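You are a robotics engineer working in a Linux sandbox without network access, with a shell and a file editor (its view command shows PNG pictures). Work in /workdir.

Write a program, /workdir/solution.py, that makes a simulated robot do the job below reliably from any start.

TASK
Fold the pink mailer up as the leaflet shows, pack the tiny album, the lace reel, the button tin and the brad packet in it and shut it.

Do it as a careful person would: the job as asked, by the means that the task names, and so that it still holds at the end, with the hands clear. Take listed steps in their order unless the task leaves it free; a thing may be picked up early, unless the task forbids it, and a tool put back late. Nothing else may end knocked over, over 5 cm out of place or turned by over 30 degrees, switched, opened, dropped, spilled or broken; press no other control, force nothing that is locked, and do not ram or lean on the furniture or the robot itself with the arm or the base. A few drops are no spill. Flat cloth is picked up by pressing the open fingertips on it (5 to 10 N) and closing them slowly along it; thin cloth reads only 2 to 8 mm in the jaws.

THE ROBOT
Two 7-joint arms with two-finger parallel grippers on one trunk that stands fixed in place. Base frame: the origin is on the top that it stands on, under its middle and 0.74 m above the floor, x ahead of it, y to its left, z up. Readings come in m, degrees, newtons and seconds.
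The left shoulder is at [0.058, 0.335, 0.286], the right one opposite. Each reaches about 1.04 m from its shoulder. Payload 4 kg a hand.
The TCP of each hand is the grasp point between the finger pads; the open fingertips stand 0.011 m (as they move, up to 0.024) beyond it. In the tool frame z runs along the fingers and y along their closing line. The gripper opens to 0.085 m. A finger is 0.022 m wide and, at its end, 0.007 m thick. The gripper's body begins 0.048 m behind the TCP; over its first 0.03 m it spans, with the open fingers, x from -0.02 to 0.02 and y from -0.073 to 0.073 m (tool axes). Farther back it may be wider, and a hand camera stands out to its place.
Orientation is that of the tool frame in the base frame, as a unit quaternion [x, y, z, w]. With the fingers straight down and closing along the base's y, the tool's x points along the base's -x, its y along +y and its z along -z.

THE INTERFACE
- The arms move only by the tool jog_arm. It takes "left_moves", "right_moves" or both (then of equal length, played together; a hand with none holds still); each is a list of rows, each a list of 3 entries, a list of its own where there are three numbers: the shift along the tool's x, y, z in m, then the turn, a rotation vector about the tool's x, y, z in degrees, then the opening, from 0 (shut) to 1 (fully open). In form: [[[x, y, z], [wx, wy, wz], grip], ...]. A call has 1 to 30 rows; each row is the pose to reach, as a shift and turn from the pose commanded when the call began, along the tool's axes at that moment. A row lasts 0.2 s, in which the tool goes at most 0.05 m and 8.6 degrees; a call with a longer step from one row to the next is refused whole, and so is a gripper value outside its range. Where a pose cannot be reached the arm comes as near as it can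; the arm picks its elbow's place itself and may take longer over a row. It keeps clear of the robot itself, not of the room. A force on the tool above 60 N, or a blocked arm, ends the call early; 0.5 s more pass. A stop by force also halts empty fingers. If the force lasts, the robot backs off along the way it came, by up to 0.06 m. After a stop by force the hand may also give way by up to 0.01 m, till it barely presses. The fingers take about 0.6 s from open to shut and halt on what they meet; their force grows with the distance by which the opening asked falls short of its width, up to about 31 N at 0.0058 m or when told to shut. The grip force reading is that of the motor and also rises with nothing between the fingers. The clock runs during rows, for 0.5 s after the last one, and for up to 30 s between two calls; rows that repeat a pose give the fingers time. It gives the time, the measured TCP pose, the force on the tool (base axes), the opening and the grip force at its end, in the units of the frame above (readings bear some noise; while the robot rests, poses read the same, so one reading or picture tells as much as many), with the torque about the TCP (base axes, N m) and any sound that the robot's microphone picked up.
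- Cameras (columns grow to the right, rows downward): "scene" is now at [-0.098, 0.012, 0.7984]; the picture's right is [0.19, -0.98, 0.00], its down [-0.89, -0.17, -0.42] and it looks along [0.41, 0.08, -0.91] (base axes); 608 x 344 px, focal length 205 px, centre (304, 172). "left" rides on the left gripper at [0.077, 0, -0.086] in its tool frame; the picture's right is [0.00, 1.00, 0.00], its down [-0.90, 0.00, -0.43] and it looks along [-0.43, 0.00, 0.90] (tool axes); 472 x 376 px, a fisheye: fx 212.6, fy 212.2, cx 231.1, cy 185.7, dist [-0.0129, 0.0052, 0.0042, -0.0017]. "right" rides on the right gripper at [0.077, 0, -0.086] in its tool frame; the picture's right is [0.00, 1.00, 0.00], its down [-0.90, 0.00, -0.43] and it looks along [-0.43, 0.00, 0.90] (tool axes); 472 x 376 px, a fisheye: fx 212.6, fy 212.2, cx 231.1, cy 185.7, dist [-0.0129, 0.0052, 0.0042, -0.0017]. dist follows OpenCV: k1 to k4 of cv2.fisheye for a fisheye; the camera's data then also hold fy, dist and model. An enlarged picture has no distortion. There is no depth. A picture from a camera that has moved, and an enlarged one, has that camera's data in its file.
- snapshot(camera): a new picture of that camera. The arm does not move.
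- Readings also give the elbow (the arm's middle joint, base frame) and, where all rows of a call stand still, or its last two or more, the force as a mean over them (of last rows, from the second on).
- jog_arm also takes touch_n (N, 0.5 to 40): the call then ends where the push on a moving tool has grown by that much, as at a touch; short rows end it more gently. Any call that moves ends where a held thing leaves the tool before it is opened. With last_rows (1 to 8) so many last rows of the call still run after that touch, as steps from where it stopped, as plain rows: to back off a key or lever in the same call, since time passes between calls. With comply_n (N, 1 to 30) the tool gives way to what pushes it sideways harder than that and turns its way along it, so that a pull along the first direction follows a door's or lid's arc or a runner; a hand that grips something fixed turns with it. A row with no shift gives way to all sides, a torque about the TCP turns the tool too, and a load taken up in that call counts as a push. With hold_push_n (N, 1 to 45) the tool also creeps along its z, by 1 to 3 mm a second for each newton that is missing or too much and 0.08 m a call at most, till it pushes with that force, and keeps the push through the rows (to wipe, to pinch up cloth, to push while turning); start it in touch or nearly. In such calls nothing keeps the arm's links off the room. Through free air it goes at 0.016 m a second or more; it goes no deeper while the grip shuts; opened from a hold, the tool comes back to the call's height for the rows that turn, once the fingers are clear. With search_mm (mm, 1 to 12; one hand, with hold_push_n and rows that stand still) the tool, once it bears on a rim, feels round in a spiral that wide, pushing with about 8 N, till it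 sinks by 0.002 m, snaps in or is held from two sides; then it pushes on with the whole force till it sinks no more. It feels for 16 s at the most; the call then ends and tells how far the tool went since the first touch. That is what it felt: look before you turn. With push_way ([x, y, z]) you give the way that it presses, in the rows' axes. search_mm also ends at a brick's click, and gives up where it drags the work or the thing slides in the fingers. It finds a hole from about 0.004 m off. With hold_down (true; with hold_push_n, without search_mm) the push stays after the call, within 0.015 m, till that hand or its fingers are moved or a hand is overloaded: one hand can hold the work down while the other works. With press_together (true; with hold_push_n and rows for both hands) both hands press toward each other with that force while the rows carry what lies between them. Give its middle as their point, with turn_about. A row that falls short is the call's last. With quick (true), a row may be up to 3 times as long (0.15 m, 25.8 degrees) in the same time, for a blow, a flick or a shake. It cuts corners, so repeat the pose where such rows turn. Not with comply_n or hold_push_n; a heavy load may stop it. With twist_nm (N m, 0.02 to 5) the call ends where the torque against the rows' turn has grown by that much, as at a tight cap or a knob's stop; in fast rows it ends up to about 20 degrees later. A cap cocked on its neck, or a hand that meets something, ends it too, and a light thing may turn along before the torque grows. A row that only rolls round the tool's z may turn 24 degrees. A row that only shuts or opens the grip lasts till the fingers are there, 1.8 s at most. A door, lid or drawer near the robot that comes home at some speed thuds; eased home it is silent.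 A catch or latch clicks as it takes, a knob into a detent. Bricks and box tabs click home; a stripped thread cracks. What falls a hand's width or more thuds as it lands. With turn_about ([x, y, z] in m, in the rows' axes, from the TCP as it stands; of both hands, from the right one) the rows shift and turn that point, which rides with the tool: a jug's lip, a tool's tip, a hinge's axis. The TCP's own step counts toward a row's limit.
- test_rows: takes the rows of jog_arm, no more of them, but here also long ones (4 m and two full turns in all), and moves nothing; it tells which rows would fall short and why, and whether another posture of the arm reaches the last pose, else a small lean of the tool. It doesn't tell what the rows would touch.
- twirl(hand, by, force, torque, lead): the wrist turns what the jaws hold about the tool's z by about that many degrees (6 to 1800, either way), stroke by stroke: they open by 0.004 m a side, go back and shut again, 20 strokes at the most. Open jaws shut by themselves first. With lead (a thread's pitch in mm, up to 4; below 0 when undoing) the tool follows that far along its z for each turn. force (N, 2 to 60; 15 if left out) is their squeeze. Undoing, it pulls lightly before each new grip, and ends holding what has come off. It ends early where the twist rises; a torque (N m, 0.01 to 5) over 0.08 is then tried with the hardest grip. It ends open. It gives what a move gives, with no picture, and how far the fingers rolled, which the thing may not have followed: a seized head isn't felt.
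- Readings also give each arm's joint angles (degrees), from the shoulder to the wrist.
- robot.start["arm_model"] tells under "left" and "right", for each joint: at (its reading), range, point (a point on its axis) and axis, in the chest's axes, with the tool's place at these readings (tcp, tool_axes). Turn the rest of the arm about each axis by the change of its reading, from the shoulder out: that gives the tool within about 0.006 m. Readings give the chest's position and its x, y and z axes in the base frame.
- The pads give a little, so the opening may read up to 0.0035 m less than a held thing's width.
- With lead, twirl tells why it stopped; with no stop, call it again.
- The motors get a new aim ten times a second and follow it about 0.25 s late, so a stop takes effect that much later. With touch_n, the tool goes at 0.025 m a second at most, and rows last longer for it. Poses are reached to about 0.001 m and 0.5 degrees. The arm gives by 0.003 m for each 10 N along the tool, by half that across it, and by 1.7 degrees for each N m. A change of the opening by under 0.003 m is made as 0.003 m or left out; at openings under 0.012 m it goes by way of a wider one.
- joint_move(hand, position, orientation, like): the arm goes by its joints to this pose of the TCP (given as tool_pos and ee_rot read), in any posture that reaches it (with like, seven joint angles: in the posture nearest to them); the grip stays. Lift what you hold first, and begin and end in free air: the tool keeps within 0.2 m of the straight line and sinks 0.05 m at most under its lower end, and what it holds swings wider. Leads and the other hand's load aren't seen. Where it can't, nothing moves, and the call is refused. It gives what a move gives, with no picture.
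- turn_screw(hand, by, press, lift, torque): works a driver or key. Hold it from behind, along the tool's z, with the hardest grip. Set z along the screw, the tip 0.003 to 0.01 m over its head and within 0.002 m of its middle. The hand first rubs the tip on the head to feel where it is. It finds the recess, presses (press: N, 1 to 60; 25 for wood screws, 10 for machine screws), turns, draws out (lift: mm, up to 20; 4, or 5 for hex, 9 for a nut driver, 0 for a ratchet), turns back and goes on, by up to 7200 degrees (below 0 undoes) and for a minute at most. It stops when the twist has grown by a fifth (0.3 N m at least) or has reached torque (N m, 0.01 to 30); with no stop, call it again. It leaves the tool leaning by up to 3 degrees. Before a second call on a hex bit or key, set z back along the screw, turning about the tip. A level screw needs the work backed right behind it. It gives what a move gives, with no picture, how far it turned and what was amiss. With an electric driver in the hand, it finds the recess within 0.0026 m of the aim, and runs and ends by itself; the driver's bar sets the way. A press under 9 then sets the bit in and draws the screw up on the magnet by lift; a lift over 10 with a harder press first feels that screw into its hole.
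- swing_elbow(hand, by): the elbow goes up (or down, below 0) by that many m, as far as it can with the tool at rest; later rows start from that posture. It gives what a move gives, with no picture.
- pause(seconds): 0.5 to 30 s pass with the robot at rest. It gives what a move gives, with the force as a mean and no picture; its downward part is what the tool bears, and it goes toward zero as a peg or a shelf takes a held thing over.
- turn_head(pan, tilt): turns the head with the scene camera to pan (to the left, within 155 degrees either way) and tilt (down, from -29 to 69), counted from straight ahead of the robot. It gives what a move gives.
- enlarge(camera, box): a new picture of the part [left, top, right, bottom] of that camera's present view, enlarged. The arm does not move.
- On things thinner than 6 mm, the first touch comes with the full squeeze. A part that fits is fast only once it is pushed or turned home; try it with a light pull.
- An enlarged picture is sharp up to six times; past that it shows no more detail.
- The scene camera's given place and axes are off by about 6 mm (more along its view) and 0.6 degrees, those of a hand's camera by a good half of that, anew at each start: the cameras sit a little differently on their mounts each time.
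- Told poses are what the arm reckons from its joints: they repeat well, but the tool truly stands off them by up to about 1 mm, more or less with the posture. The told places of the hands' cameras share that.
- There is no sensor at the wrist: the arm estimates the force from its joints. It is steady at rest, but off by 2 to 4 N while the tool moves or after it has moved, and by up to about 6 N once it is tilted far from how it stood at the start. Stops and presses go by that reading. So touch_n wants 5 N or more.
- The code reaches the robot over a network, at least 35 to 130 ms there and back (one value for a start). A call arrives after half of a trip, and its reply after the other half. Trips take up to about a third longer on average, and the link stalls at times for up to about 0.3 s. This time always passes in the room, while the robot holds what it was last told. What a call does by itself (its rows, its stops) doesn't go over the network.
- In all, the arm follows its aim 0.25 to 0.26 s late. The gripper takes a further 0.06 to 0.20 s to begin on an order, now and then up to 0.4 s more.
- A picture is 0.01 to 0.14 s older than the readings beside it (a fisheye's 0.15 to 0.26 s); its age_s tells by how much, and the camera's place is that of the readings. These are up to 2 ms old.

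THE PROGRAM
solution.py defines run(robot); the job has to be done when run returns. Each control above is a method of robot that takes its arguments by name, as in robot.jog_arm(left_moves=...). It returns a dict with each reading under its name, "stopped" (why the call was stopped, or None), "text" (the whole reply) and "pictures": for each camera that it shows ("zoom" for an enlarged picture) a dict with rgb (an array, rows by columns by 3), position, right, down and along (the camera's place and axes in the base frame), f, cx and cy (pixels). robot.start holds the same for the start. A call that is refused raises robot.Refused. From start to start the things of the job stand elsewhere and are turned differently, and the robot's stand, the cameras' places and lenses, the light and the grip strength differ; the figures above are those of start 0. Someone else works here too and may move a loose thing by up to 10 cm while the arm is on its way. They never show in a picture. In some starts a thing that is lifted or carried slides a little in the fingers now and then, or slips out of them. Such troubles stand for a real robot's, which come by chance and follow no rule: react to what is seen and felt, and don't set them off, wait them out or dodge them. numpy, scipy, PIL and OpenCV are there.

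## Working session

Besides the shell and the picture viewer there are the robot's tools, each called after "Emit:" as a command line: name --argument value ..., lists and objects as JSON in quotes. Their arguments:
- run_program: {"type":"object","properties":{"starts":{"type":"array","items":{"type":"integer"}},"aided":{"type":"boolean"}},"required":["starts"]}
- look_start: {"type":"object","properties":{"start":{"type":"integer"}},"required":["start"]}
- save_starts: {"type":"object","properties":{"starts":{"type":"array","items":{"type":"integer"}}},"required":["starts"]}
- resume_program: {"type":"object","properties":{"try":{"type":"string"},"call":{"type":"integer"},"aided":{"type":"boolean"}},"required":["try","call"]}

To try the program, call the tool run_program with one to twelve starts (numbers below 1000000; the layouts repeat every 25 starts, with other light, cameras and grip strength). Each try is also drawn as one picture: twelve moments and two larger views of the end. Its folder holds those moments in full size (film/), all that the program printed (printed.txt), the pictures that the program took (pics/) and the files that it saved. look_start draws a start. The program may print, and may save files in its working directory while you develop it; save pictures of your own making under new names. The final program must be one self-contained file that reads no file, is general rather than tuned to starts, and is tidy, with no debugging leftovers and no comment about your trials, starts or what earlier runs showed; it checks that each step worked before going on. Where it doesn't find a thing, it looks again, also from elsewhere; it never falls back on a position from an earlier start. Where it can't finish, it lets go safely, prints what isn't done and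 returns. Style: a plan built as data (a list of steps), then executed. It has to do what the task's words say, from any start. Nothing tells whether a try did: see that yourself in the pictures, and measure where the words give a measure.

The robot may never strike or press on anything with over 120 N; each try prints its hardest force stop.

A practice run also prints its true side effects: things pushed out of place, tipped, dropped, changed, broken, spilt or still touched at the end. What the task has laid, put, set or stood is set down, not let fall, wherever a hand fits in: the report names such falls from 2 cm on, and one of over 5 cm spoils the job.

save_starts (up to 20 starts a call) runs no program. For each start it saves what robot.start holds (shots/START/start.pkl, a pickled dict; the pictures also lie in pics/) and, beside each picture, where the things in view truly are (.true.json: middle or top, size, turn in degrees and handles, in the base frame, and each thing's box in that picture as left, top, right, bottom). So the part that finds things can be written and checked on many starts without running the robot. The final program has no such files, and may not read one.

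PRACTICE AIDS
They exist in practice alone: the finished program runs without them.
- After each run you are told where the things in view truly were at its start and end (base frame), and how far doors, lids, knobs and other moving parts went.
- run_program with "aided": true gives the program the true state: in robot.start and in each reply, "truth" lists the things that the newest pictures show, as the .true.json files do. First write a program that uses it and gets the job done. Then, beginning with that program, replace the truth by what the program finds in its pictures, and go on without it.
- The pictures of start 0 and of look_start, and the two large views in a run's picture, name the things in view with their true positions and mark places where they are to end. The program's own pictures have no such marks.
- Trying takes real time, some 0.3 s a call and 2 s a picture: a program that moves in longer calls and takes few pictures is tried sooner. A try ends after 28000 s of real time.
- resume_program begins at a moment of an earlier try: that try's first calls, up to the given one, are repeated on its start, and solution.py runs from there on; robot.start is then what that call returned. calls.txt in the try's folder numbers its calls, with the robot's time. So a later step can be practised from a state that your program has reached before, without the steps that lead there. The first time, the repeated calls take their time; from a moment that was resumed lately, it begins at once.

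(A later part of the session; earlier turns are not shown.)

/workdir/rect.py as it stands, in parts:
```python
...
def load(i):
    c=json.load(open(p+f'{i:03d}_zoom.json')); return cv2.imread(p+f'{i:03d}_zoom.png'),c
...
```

```bash
cd /workdir; ls; ls dev pics | head -80; cat dev/lib0.py; cat dev/kin.py | cut -c1-220; cat dev/e1.py; cat sheet.py
```

```text
dev
geo.py
montage.py
pics
rect.py
runs
sheet.py
shots
solution.py
start0
tops.py
dev:
e1.py
kin.py
lib0.py

pics:
blank.png
leaf.png
m0.png
m1.png
s.png
tops.png
z.png
import numpy as np, json, time
from scipy.spatial.transform import Rotation as Rot
def unit(v):
    v=np.array(v,float); return v/np.linalg.norm(v)
def rz(d): return Rot.from_euler('z',d,degrees=True).as_matrix()
def rot(axis,d): return Rot.from_rotvec(unit(axis)*np.radians(d)).as_matrix()
def frame(z,x):
    z=unit(z); x=np.array(x,float); x=unit(x-z*(x@z)); return np.column_stack([x,np.cross(z,x),z])
class Bot:
    def __init__(s,robot):
        s.r=robot; s.last=robot.start; s.cmd={}; s.grip={}; s.T={}
        for h in('left','right'):
            s.sync(h); s.grip[h]=min(1,max(0,s.last[h+'_width']/0.085))
            if s.grip[h]<0.03: s.grip[h]=0
        s.note(s.last)
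    def note(s,r):
        s.last=r if 'left_tool_pos' in r else s.last
        for t in r.get('truth') or []: s.T[t['name'].replace('pink mailer ','')]=t
        s.fresh=[t['name'].replace('pink mailer ','') for t in r.get('truth') or []]
        return r
    def pose(s,h): return np.array(s.last[h+'_tool_pos']),Rot.from_quat(s.last[h+'_ee_rot']).as_matrix()
    def sync(s,h): s.cmd[h]=s.pose(h)
    def go(s,left=None,right=None,v=0.04,w=8.0,**kw):
        paths={h:p for h,p in(('left',left),('right',right)) if p}
        n=max(len(p) for p in paths.values())
        rows={h:[] for h in paths}
        cur={h:s.cmd[h]+(s.grip[h],) for h in paths}
        for i in range(n):
            tg={}
            for h,p in paths.items():
                q=p[min(i,len(p)-1)]
                tg[h]=tuple(cur[h][k] if (k>=len(q) or q[k] is None) else q[k] for k in range(3))
            rv={h:Rot.from_matrix(cur[h][1].T@tg[h][1]).as_rotvec() for h in paths}
            k=max(max(1,int(np.ceil(np.linalg.norm(tg[h][0]-cur[h][0])/v-1e-6)),int(np.ceil(np.degrees(np.linalg.norm(rv[h]))/w-1e-6))) for h in paths)
            for h in paths:
                for j in range(1,k+1):
                    rows[h].append((cur[h][0]+(tg[h][0]-cur[h][0])*j/k,cur[h][1]@Rot.from_rotvec(rv[h]*j/k).as_matrix(),tg[h][2]))
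                cur[h]=tg[h]
        N=len(next(iter(rows.values())))
        for a in range(0,N,30):
            args={}
            for h in rows:
                p0,R0=s.cmd[h]
                args[h+'_moves']=[[(R0.T@(p-p0)).tolist(),np.degrees(Rot.from_matrix(R0.T@R).as_rotvec()).tolist(),float(g)] for p,R,g in rows[h][a:a+30]]
            r=s.note(s.r.jog_arm(**args,**kw))
            for h in rows:
                e=rows[h][a:a+30][-1]; s.cmd[h]=e[:2]; s.grip[h]=e[2]
            if r['stopped']:
                print('  stopped:',r['stopped'])
                for h in rows: s.sync(h)
                break
        return r
    def mailer(s):
        m=s.T['pink mailer']; s.c=np.array(m['centre'][:2]+[0]); s.M=rz(m['yaw'])
        if 'right inner wall' in s.T and 'right inner wall' in s.fresh and abs(s.T['right outer wall']['now'])<2:
            d=np.array(s.T['right inner wall']['handles'][0])-s.c; s.M=rz(np.degrees(np.arctan2(d[1],d[0])))
    def tip(s,p,z=(0,0,-1),x=(1,0,0),g=0,L=0.024):
        R=s.M@frame(z,x); return (s.c+s.M@(np.array(p)/1000)-R[:,2]*L,R,g)
    def show(s,tag,hands=('left','right')):
        o=f'{tag} t={s.last["time_s"]:.0f}'
        for h in hands:
            p,R=s.pose(h); o+=f' | {h[0]} tip={np.round(s.M.T@(p+R[:,2]*.024-s.c)*1000,1).tolist()} F={np.round(s.M.T@s.last[h+"_ft_force"],1).tolist()} err={np.linalg.norm(p-s.cmd[h][0])*1000:.1f}'
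        print(o)
    def angles(s):
        m=s.T['pink mailer']
        print('     ',m['centre'],m['yaw'],m['tilt'],{''.join(w[0] for w in n.split()):s.T[n]['now'] for n in s.fresh if 'now' in s.T[n] and abs(s.T[n]['now'])>0.9})
    def snap(s,cam='scene'):
        return s.note(s.r.snapshot(camera=cam))
    def zoom(s,P,half=50,cam='scene'):
        c=s.scene if hasattr(s,'scene') else s.snap()['pictures']['scene']; s.scene=c
        d=s.c+s.M@(np.array(P)/1000)-c['position']; z=d@c['along']
        u=c['cx']+c['f']*(d@c['right'])/z; v=c['cy']+c['f']*(d@c['down'])/z
        return s.note(s.r.enlarge(camera='scene',box=[int(u-half),int(v-half*.56),int(u+half),int(v+half*.56)]))
def tiplen(w): return 0.024-(56.9-np.sqrt(57.1**2-(w/2-4.9)**2))*0.000935
def pad(b,p,inw,tilt,w,xs):
    """pad corner of the outer finger at p; inw = direction towards the hinge; tool leans outward by tilt"""
    inw=unit(inw); t=np.radians(tilt); z=inw*np.sin(t)+np.array([0,0,-np.cos(t)]); n=inw*np.cos(t)+np.array([0,0,np.sin(t)])
    return b.tip(np.array(p)+n*w/2,z=z,x=xs,g=w/85,L=tiplen(w))
def padpos(b,h,inw,w):
    p,R=b.pose(h); n=R[:,1]*np.sign(R[:,1]@(b.M@np.array(inw)))
    return np.round(b.M.T@(p+R[:,2]*tiplen(w)-n*w/2000-b.c)*1000,1).tolist(),np.round(b.M.T@b.last[h+'_ft_force'],1).tolist()
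def fit(b):
    """least-squares mailer pose from the true part centres"""
    L={'pink mailer':(0,0),'front wall':(0,-99),'back wall':(0,99),'right outer wall':(141,0),'left outer wall':(-141,0),'right front ear':(135,-98),'left front ear':(-135,-98),'right back ear':(134.7,98),'left back ear':(-134.7,98),'right inner wall':(212.2,0),'left inner wall':(-212.2,0)}
    V={'front wall':(0,-66.5),'back wall':(0,66.4),'right outer wall':(108.4,0),'left outer wall':(-108.4,0)}
    A=[(0,0)];B=[b.T['pink mailer']['centre'][:2]]
    for n in b.fresh:
        if n in V: A.append(V[n]);B.append(b.T[n]['pivot'][:2])
        if n in L and b.T[n]['centre'][2]<0.0025 and abs(b.T[n].get('now',0))<2: A.append(L[n]);B.append(b.T[n]['centre'][:2])
    A=np.array(A)/1000;B=np.array(B);a=A-A.mean(0);c=B-B.mean(0)
    th=np.degrees(np.arctan2((a[:,0]*c[:,1]-a[:,1]*c[:,0]).sum(),(a*c).sum())) if len(A)>3 else b.T['pink mailer']['yaw']
    b.M=rz(th); b.c=np.r_[B.mean(0)-b.M[:2,:2]@A.mean(0),0]
class Chain:
    def __init__(s,m,chest):
        s.at=np.radians(m['at']); s.lo,s.hi=np.radians(m['range']).T
        s.pt=np.array(m['point'])+chest; s.ax=np.array([unit(a) for a in m['axis']])
        s.tcp=np.array(m['tcp'])+chest
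        u,_,v=np.linalg.svd(np.array(m['tool_axes']).T); s.R0=u@v
        s.K=[np.array([[0,-a[2],a[1]],[a[2],0,-a[0]],[-a[1],a[0],0]]) for a in s.ax]
        s.K2=[k@k for k in s.K]
    def fk(s,q):
        R=np.eye(3);t=np.zeros(3);P=np.empty((7,3));A=np.empty((7,3));d=q-s.at
        for i in range(7):
            P[i]=R@s.pt[i]+t;A[i]=R@s.ax[i]
            R=R@(np.eye(3)+np.sin(d[i])*s.K[i]+(1-np.cos(d[i]))*s.K2[i]); t=P[i]-R@s.pt[i]
        return R@s.tcp+t,R@s.R0,P,A
    def ik(s,p,R,q,iters=60,pull=0.3):
        q=q.copy(); wt=np.array([.3,.6,.6,.3,.5,1.,.4]); mid=np.radians([0,30,0,90,0,60,0])
        for it in range(iters):
            t,Q,P,A=s.fk(q)
            e=np.r_[p-t,Rot.from_matrix(R@Q.T).as_rotvec()*.3]
            J=np.vstack([np.cross(A,t-P).T,A.T*.3]); Ji=J.T@np.linalg.inv(J@J.T+1e-4*np.eye(6))
            dq=Ji@e
            if it<iters-8: dq+=(np.eye(7)-Ji@J)@(pull*wt*(mid-q))
            q=np.clip(q+dq/max(1,np.abs(dq).max()/.4),s.lo+.03,s.hi-.03)
        t,Q,P,A=s.fk(q)
        return q,np.linalg.norm(np.r_[p-t,Rot.from_matrix(R@Q.T).as_rotvec()*.3]),float(wt@(q-mid)**2)
    def best(s,p,R):
        az=np.arctan2(p[1]-s.pt[0][1],p[0]-s.pt[0][0])*s.ax[0][2]
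        c=[s.ik(p,R,np.array([az,.5,0,1.6,0,1.,j])) for j in(-2,0,2)]
        return min(c,key=lambda r:r[2]+1e3*r[1])
def fly(b,h,pose):
    if not hasattr(b,'ch'): b.ch={k:Chain(AM[k],np.array([0,0,.2858])) for k in AM}
    q,e,c=b.ch[h].best(pose[0],pose[1])
    r=b.note(b.r.joint_move(hand=h,position=pose[0].tolist(),orientation=Rot.from_matrix(pose[1]).as_quat().tolist(),like=np.degrees(q).tolist()))
    b.sync(h); print('fly',h,np.round(np.degrees(q)).tolist(),round(e,4),r[h+'_joint angles'],r['stopped'])
AM={'left': {'at': [-39.75, 26.39, -69.67, 86.86, 24.82, 83.86, 149.42], 'range': [[-175.0, 175.0], [-126.0, 126.0], [-175.0, 175.0], [2.0, 145.0], [-175.0, 175.0], [-117.0, 117.0], [-175.0, 175.0]], 'point': [[0.06, 0.3
def run(robot):
    b=Bot(robot); b.snap(); fit(b); b.grip={'left':0,'right':50/85}
    X=(0,-1,0); I=(1,0,0); W=85
    def A(tag):
        b.zoom((-130,0,30),45); print(tag,[b.T[n]['now'] if n in b.fresh else None for n in('left outer wall','left wall top','left inner wall')],b.T['pink mailer']['centre'],b.T['pink mailer']['tilt'],np.round(b.M.T@b.last['right_ft_force'],1))
    b.go(left=[b.tip((30,0,10),x=(1,0,0)),b.tip((30,0,3),x=(1,0,0))],right=[b.tip((-50,-150,80),x=(-1,0,0)),pad(b,(-255,0,40),I,8,W,X)])
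    b.go(left=[(None,)]*5,hold_push_n=25,hold_down=True); b.show('hold')
    arc=lambda a,r,z0:(-176.6-r*np.cos(np.radians(a)),0,z0+r*np.sin(np.radians(a)))
    tilt=8;z0=0.2;r=59
    b.go(right=[pad(b,(-255,0,10),I,tilt,W,X),pad(b,(-251,0,z0),I,tilt,W,X)],v=.01)
    b.go(right=[pad(b,arc(0,r,z0),I,tilt,W,X)]*3,v=.004); print('--',padpos(b,'right',I,W))
    for a in (10,20,30,40,50,60,70,80):
        b.go(right=[pad(b,arc(a,r,z0),I,tilt-a/2,W,X)]*2,v=.005); A(a)
        if b.T['left outer wall']['now']+b.T['left wall top']['now']<a/5: break
    b.go(right=[pad(b,arc(a,85,z0),I,tilt-a/2,W,X)]*2,v=.01); A('free')
    b.note(robot.pause(seconds=10)); A('10s')
import sys,glob,cv2,numpy as np,os
run=sorted(glob.glob('runs/*'))[-1] if sys.argv[1]=='-' else glob.glob('runs/'+sys.argv[1]+'*')[0]
pat=sys.argv[2] if len(sys.argv)>2 else '*'
fs=[f for p in pat.split(',') for f in glob.glob(f'{run}/pics/{p}.png') if not os.path.basename(f).startswith('000')]
fs=sorted(set(fs))
if len(sys.argv)>3: fs=eval('fs['+sys.argv[3]+']')
cols=int(sys.argv[4]) if len(sys.argv)>4 else 3
sc=float(sys.argv[5]) if len(sys.argv)>5 else 1
ims=[(255*(cv2.imread(f)/255.)**float(os.environ.get("G",1))).astype("u1") for f in fs]
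H=max(i.shape[0] for i in ims);W=max(i.shape[1] for i in ims)
o=np.zeros((H*((len(ims)+cols-1)//cols),W*min(cols,len(ims)),3),'u1')
for k,(i,f) in enumerate(zip(ims,fs)):
    cv2.putText(i,os.path.basename(f)[:-4],(3,15),0,.5,(0,255,255),1)
    o[k//cols*H:k//cols*H+i.shape[0],k%cols*W:k%cols*W+i.shape[1]]=i
cv2.imwrite('pics/s.png',cv2.resize(o,None,fx=sc,fy=sc,interpolation=cv2.INTER_AREA));print(run,len(fs))
```

View /workdir/pics/leaf.png

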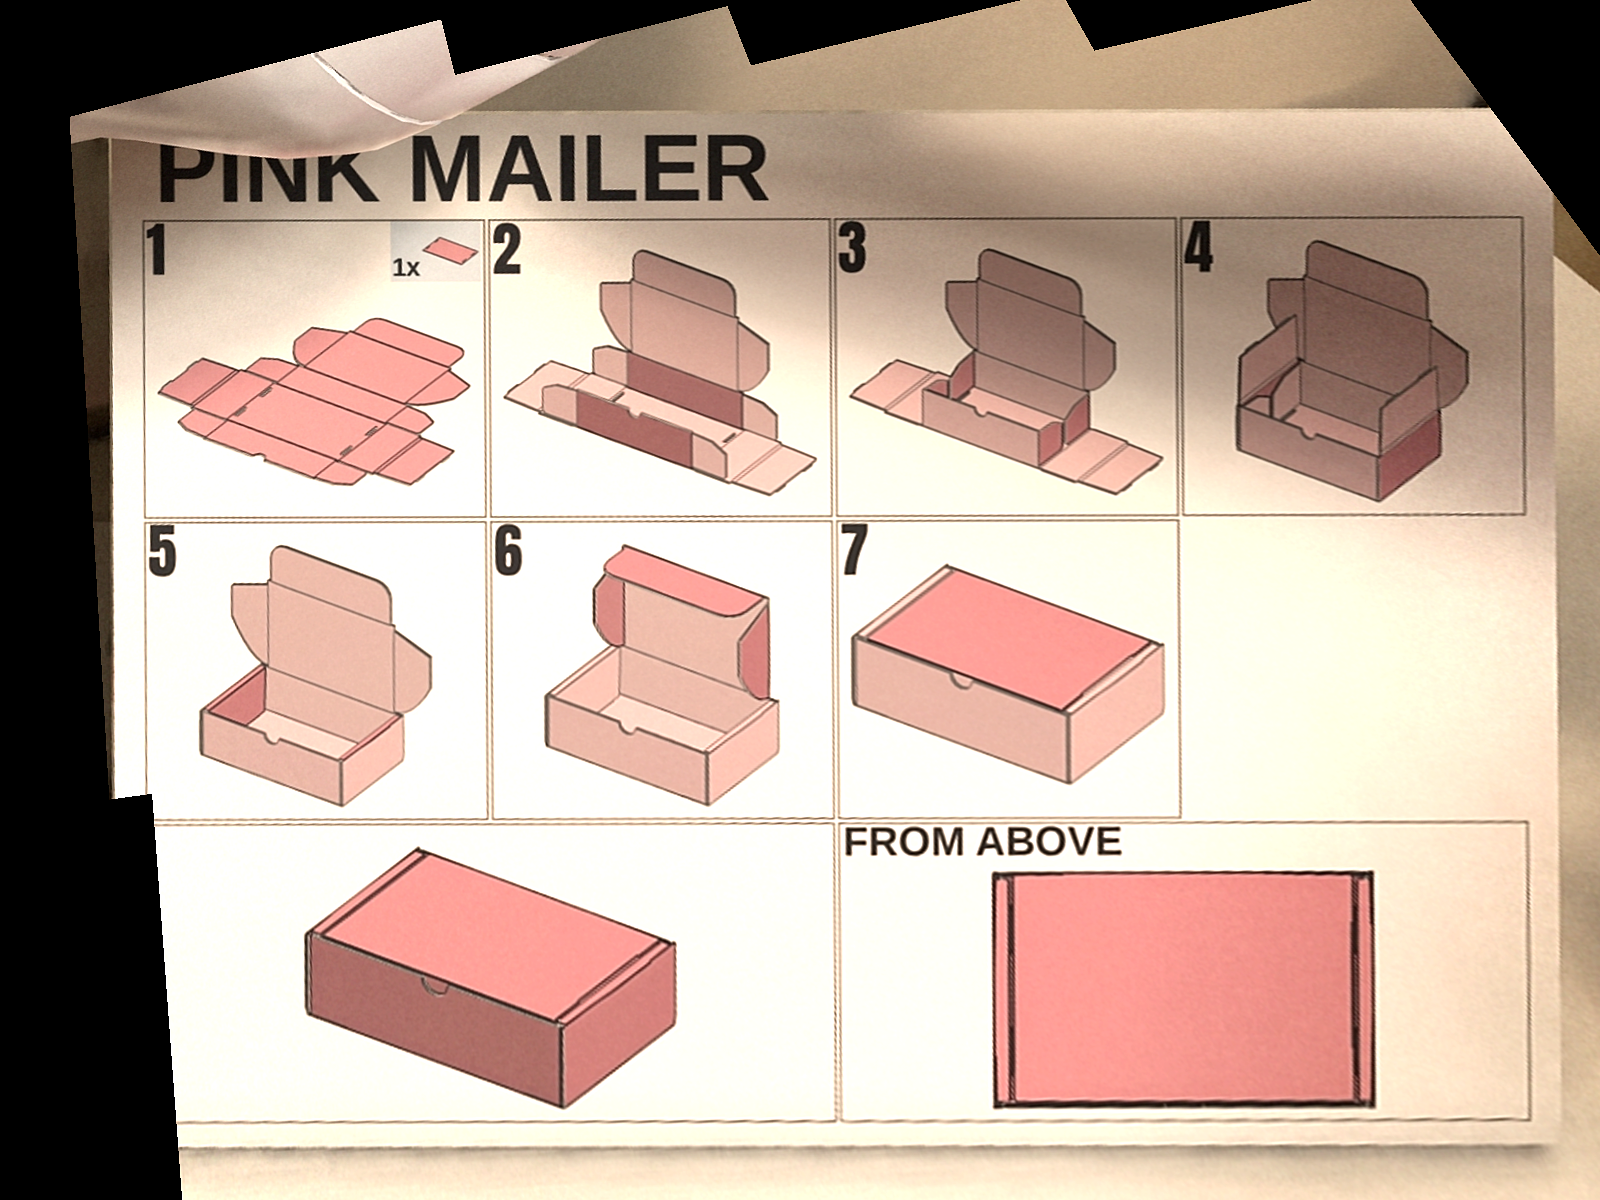

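View /workdir/pics/blank.png

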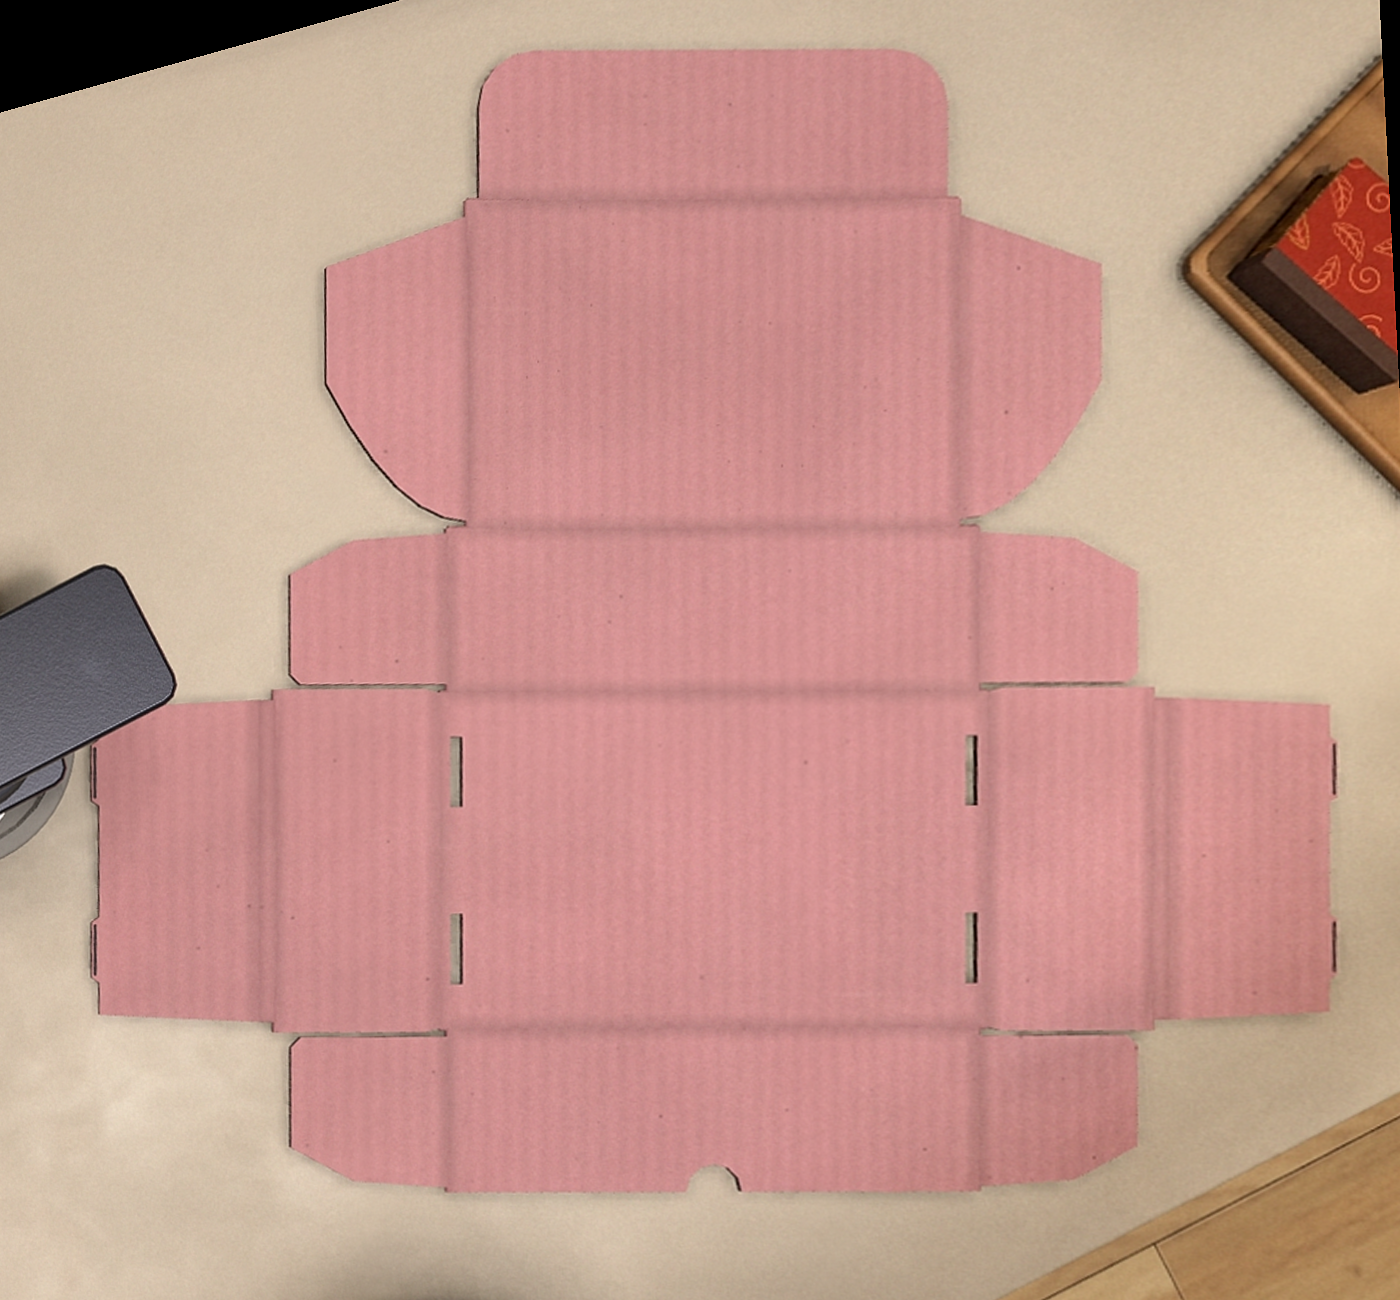

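View /workdir/pics/tops.png

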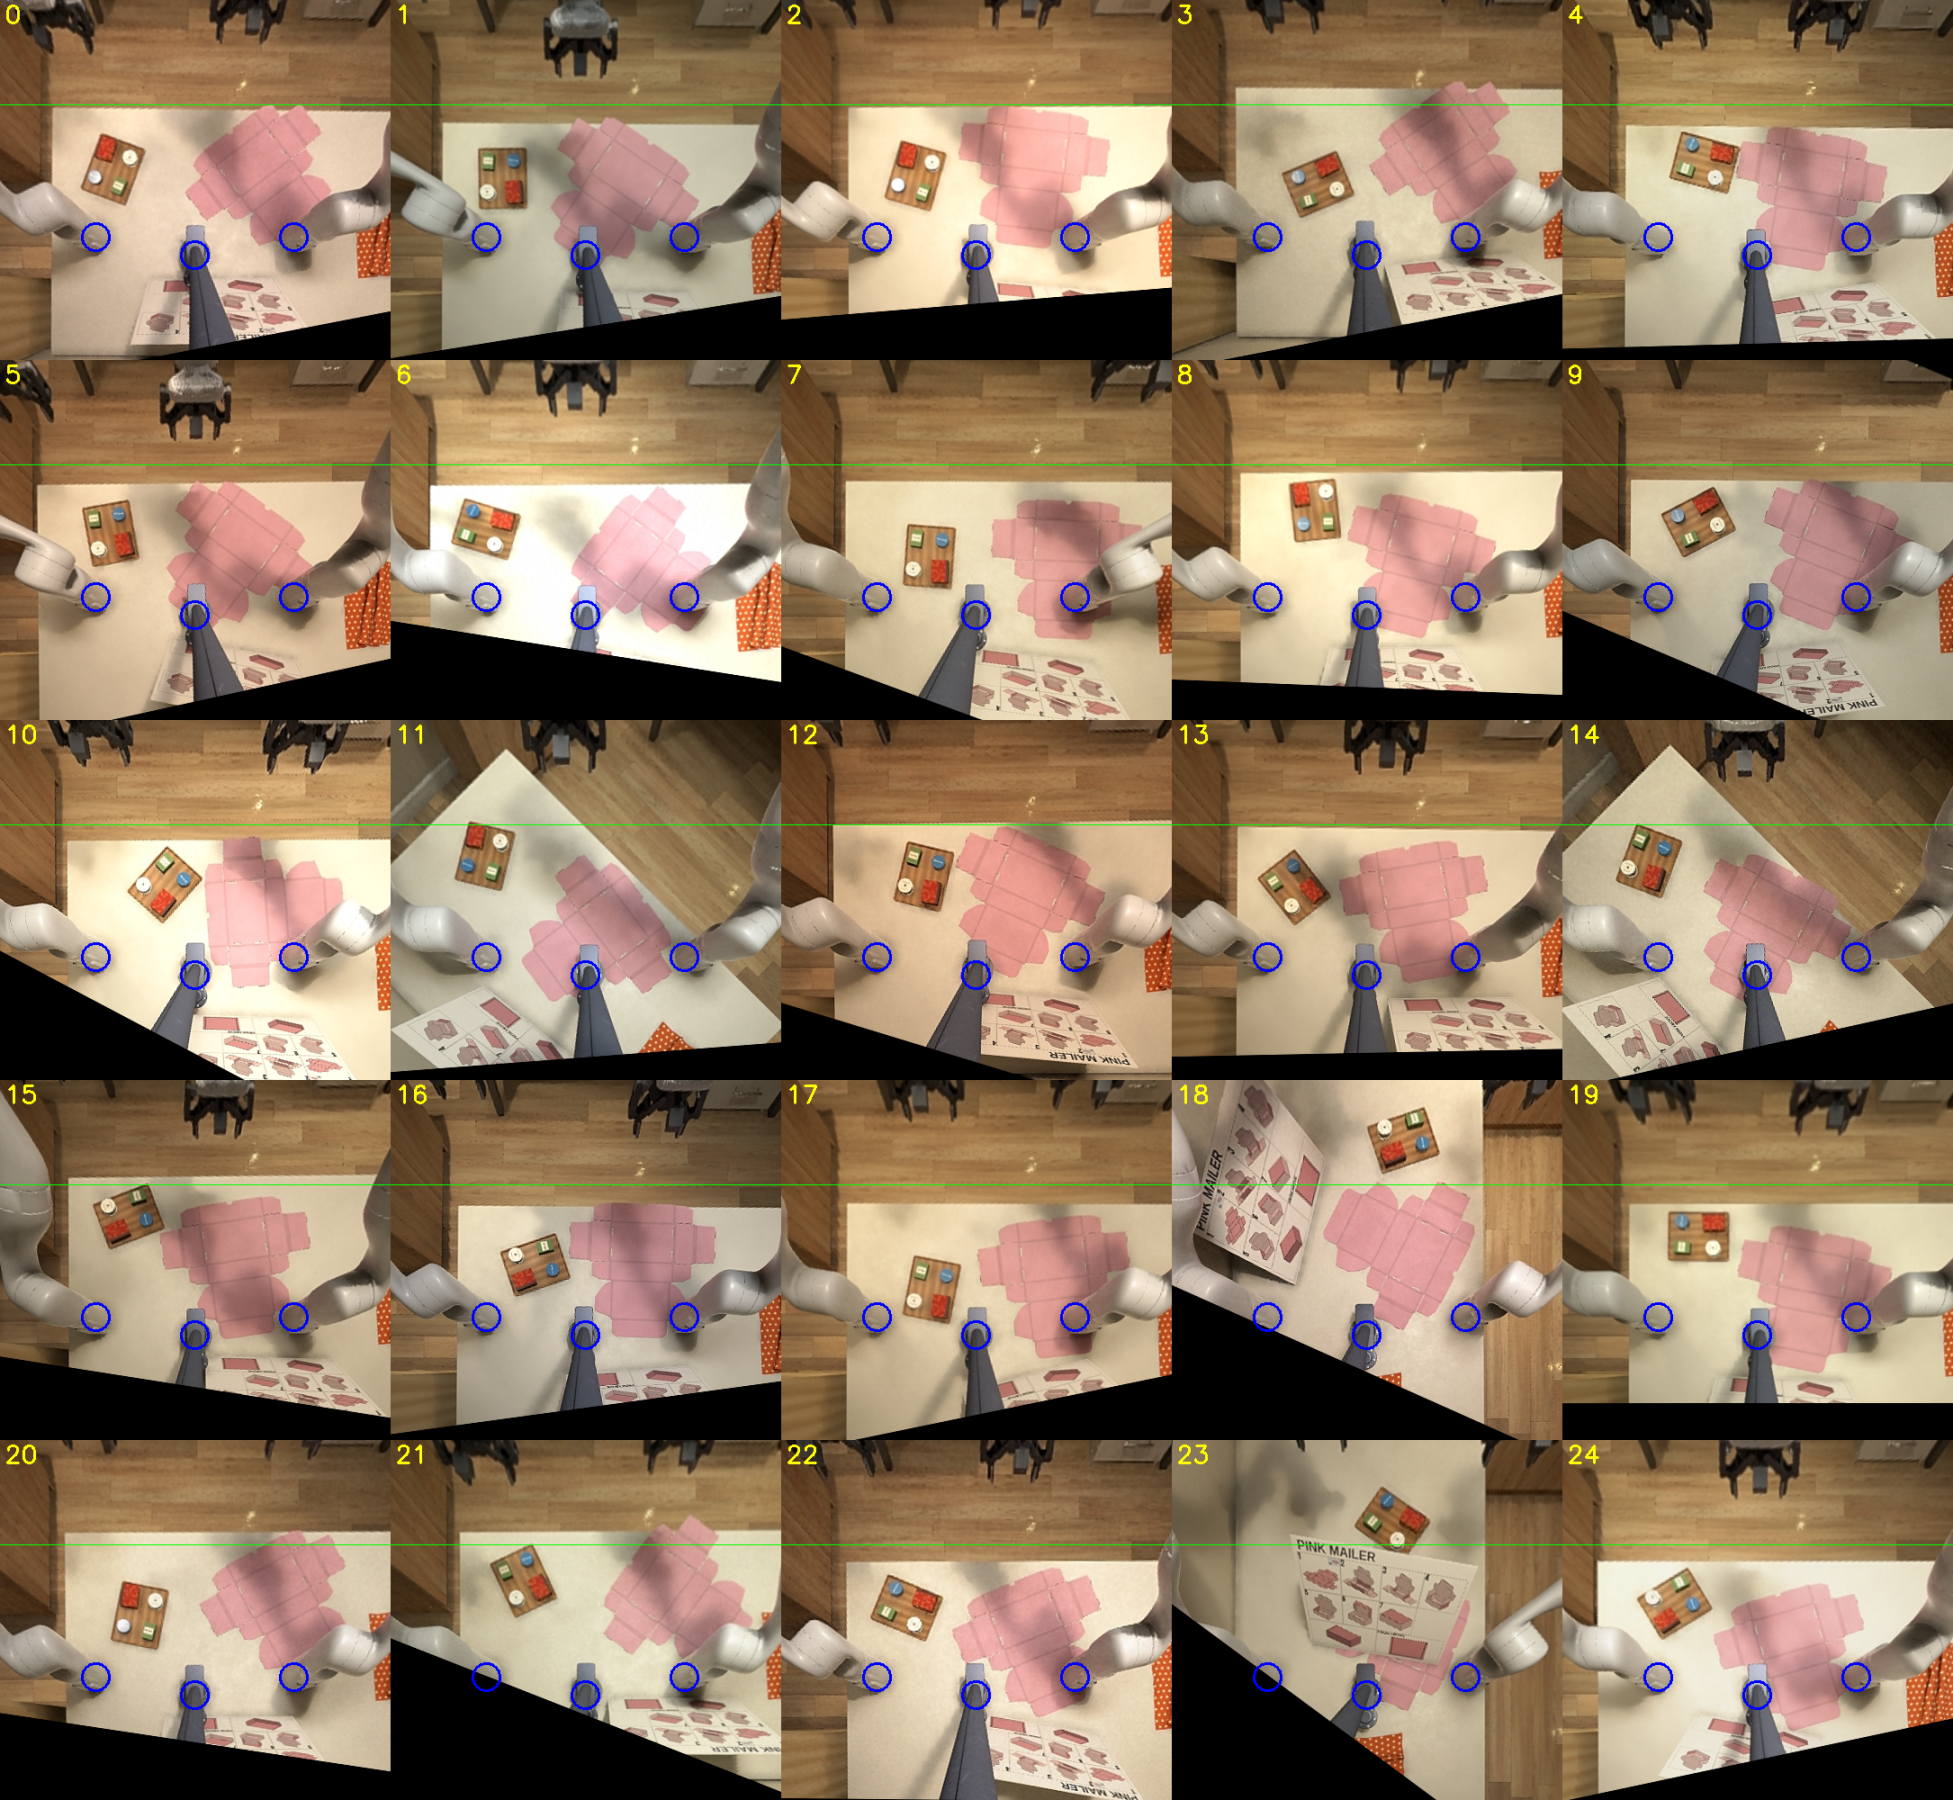

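```bash
cd /workdir; ls runs | tail -5; cat runs/023*/calls.txt | cut -c1-200; cat runs/023*/printed.txt; cat shots/13/pics/000_scene.true.json | python3 -c "
import json,sys
for t in json.load(sys.stdin):
    print(t)
" | cut -c1-420
```

```text
019_start13
020_start13
021_start13
022_start13
023_start13
1 12.2 s joint_move
2 27.2 s joint_move
3 28.6 s jog_arm
4 30.2 s jog_arm
5 32.0 s jog_arm
6 32.1 s snapshot
7 33.9 s jog_arm
8 34.0 s snapshot
9 37.4 s jog_arm
10 39.0 s jog_arm
11 40.6 s jog_arm
12 42.3 s jog_arm
13 43.5 s jog_arm
14 43.6 s snapshot
15 43.7 s enlarge
16 44.8 s jog_arm
17 44.9 s enlarge
18 46.1 s jog_arm
19 46.1 s enlarge
20 47.3 s jog_arm
21 47.4 s enlarge
22 48.6 s jog_arm
23 48.7 s enlarge
24 50.0 s jog_arm
25 50.1 s enlarge
26 60.7 s pause
27 60.8 s enlarge
hold t=39 | l tip=[30.1, 0.1, 2.5] F=[8.2, 2.7, 24.9] err=0.5 | r tip=[-211.2, -0.2, 32.5] F=[-0.5, -0.6, -1.0] err=0.6
-- ([-242.1, -0.7, 0.8], [-12.1, -1.1, 1.3])
10 [-0.0, 4.3, 5.0] [0.298, -0.162, 0.002] 0 [-13.8  -0.3   0.9]
20 [-0.0, 8.8, 10.2] [0.298, -0.162, 0.002] 0 [-14.2  -1.3   3.1]
30 [-0.0, 13.2, 15.8] [0.298, -0.162, 0.002] 0 [-15.2  -1.5   7.6]
40 [-0.1, 12.0, 27.1] [0.298, -0.162, 0.002] 0 [-13.4  -2.4   9.9]
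50 [-0.1, 7.8, 41.7] [0.298, -0.162, 0.002] 0 [-10.9  -3.   11.6]
free [0.1, -0.5, 16.3] [0.298, -0.162, 0.002] 0 [ 1.5 -1.4  0.4]
10s [0.1, -0.4, 16.3] [0.299, -0.162, 0.002] 0 [ 1.4 -1.6  0.4]
time_s
things
```

```bash
cd /workdir; python3 -c "
import json,sys
for t in json.load(open('shots/13/pics/000_scene.true.json'))['things']:
    t.pop('box',None);print(t)
" | cut -c1-520; python3 sheet.py 023 '*zoom*' : 3 1
```

```text
{'name': 'pink mailer', 'centre': [0.298, -0.162, 0.002], 'size': [0.216, 0.133, 0.003], 'yaw': 100.0, 'tilt': 0, 'foot_top_z': [0.0, 0.003]}
{'name': 'tiny album', 'centre': [0.271, 0.174, 0.014], 'size': [0.054, 0.07, 0.02], 'yaw': 132.0, 'tilt': 0, 'foot_top_z': [0.004, 0.024]}
{'name': 'pink mailer inside', 'top': [0.294, -0.163, 0.003], 'size': [0.172, 0.106], 'yaw': 100.0}
{'name': 'lace reel', 'centre': [0.218, 0.24, 0.014], 'size': [0.046, 0.046, 0.019], 'yaw': 129.0, 'tilt': 0, 'foot_top_z': [0.004, 0.023]}
{'name': 'button tin', 'centre': [0.349, 0.236, 0.014], 'size': [0.044, 0.044, 0.019], 'yaw': 121.0, 'tilt': 0, 'foot_top_z': [0.004, 0.023]}
{'name': 'brad packet', 'centre': [0.298, 0.3, 0.013], 'size': [0.036, 0.052, 0.018], 'yaw': 125.0, 'tilt': 0, 'foot_top_z': [0.004, 0.022]}
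{'name': 'pink mailer right front ear', 'centre': [0.37, -0.012, 0.002], 'handles': [[0.362, 0.012, 0.002]], 'moves': 'turns', 'axis': [0.98, 0.18, 0.0], 'pivot': [0.377, -0.041, 0.002], 'now': -0.0, 'shut_open': [90.0, 0.0]}
{'name': 'pink mailer right outer wall', 'centre': [0.273, -0.024, 0.002], 'moves': 'turns', 'axis': [0.98, 0.18, 0.0], 'pivot': [0.279, -0.056, 0.002], 'now': 0.0, 'shut_open': [90.0, 0.0]}
{'name': 'pink mailer front wall', 'centre': [0.395, -0.144, 0.002], 'moves': 'turns', 'axis': [0.18, -0.98, 0.0], 'pivot': [0.364, -0.15, 0.002], 'now': 0.0, 'shut_open': [90.0, 0.0]}
{'name': 'pink mailer right wall top', 'centre': [0.266, 0.012, 0.002], 'moves': 'turns', 'axis': [0.98, 0.18, 0.0], 'pivot': [0.267, 0.008, 0.002], 'now': 0.0, 'shut_open': [90.0, 0.0]}
{'name': 'pink mailer right inner wall', 'centre': [0.26, 0.046, 0.002], 'handles': [[0.255, 0.07, 0.002]], 'moves': 'turns', 'axis': [0.98, 0.18, 0.0], 'pivot': [0.266, 0.015, 0.002], 'now': 0.0, 'shut_open': [90.0, 0.0]}
{'name': 'wooden goods platter', 'centre': [0.285, 0.236, 0.005], 'size': [0.16, 0.2, 0.009], 'yaw': 129.0, 'tilt': 0, 'foot_top_z': [0.0, 0.009]}
{'name': 'pink mailer right back ear', 'centre': [0.178, -0.047, 0.002], 'handles': [[0.177, -0.023, 0.002]], 'moves': 'turns', 'axis': [0.98, 0.18, 0.0], 'pivot': [0.181, -0.077, 0.002], 'now': 0.0, 'shut_open': [90.0, 0.0]}
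{'name': 'pink mailer back wall', 'centre': [0.201, -0.18, 0.002], 'moves': 'turns', 'axis': [-0.18, 0.98, 0.0], 'pivot': [0.233, -0.174, 0.002], 'now': -0.0, 'shut_open': [90.0, 0.0]}
{'name': 'pink mailer left front ear', 'centre': [0.419, -0.277, 0.002], 'handles': [[0.42, -0.302, 0.002]], 'moves': 'turns', 'axis': [-0.98, -0.18, 0.0], 'pivot': [0.416, -0.247, 0.002], 'now': -0.0, 'shut_open': [90.0, 0.0]}
{'name': 'pink mailer left outer wall', 'centre': [0.324, -0.301, 0.002], 'moves': 'turns', 'axis': [-0.98, -0.18, 0.0], 'pivot': [0.318, -0.269, 0.002], 'now': 0.0, 'shut_open': [90.0, 0.0]}
runs/023_start13 7
```

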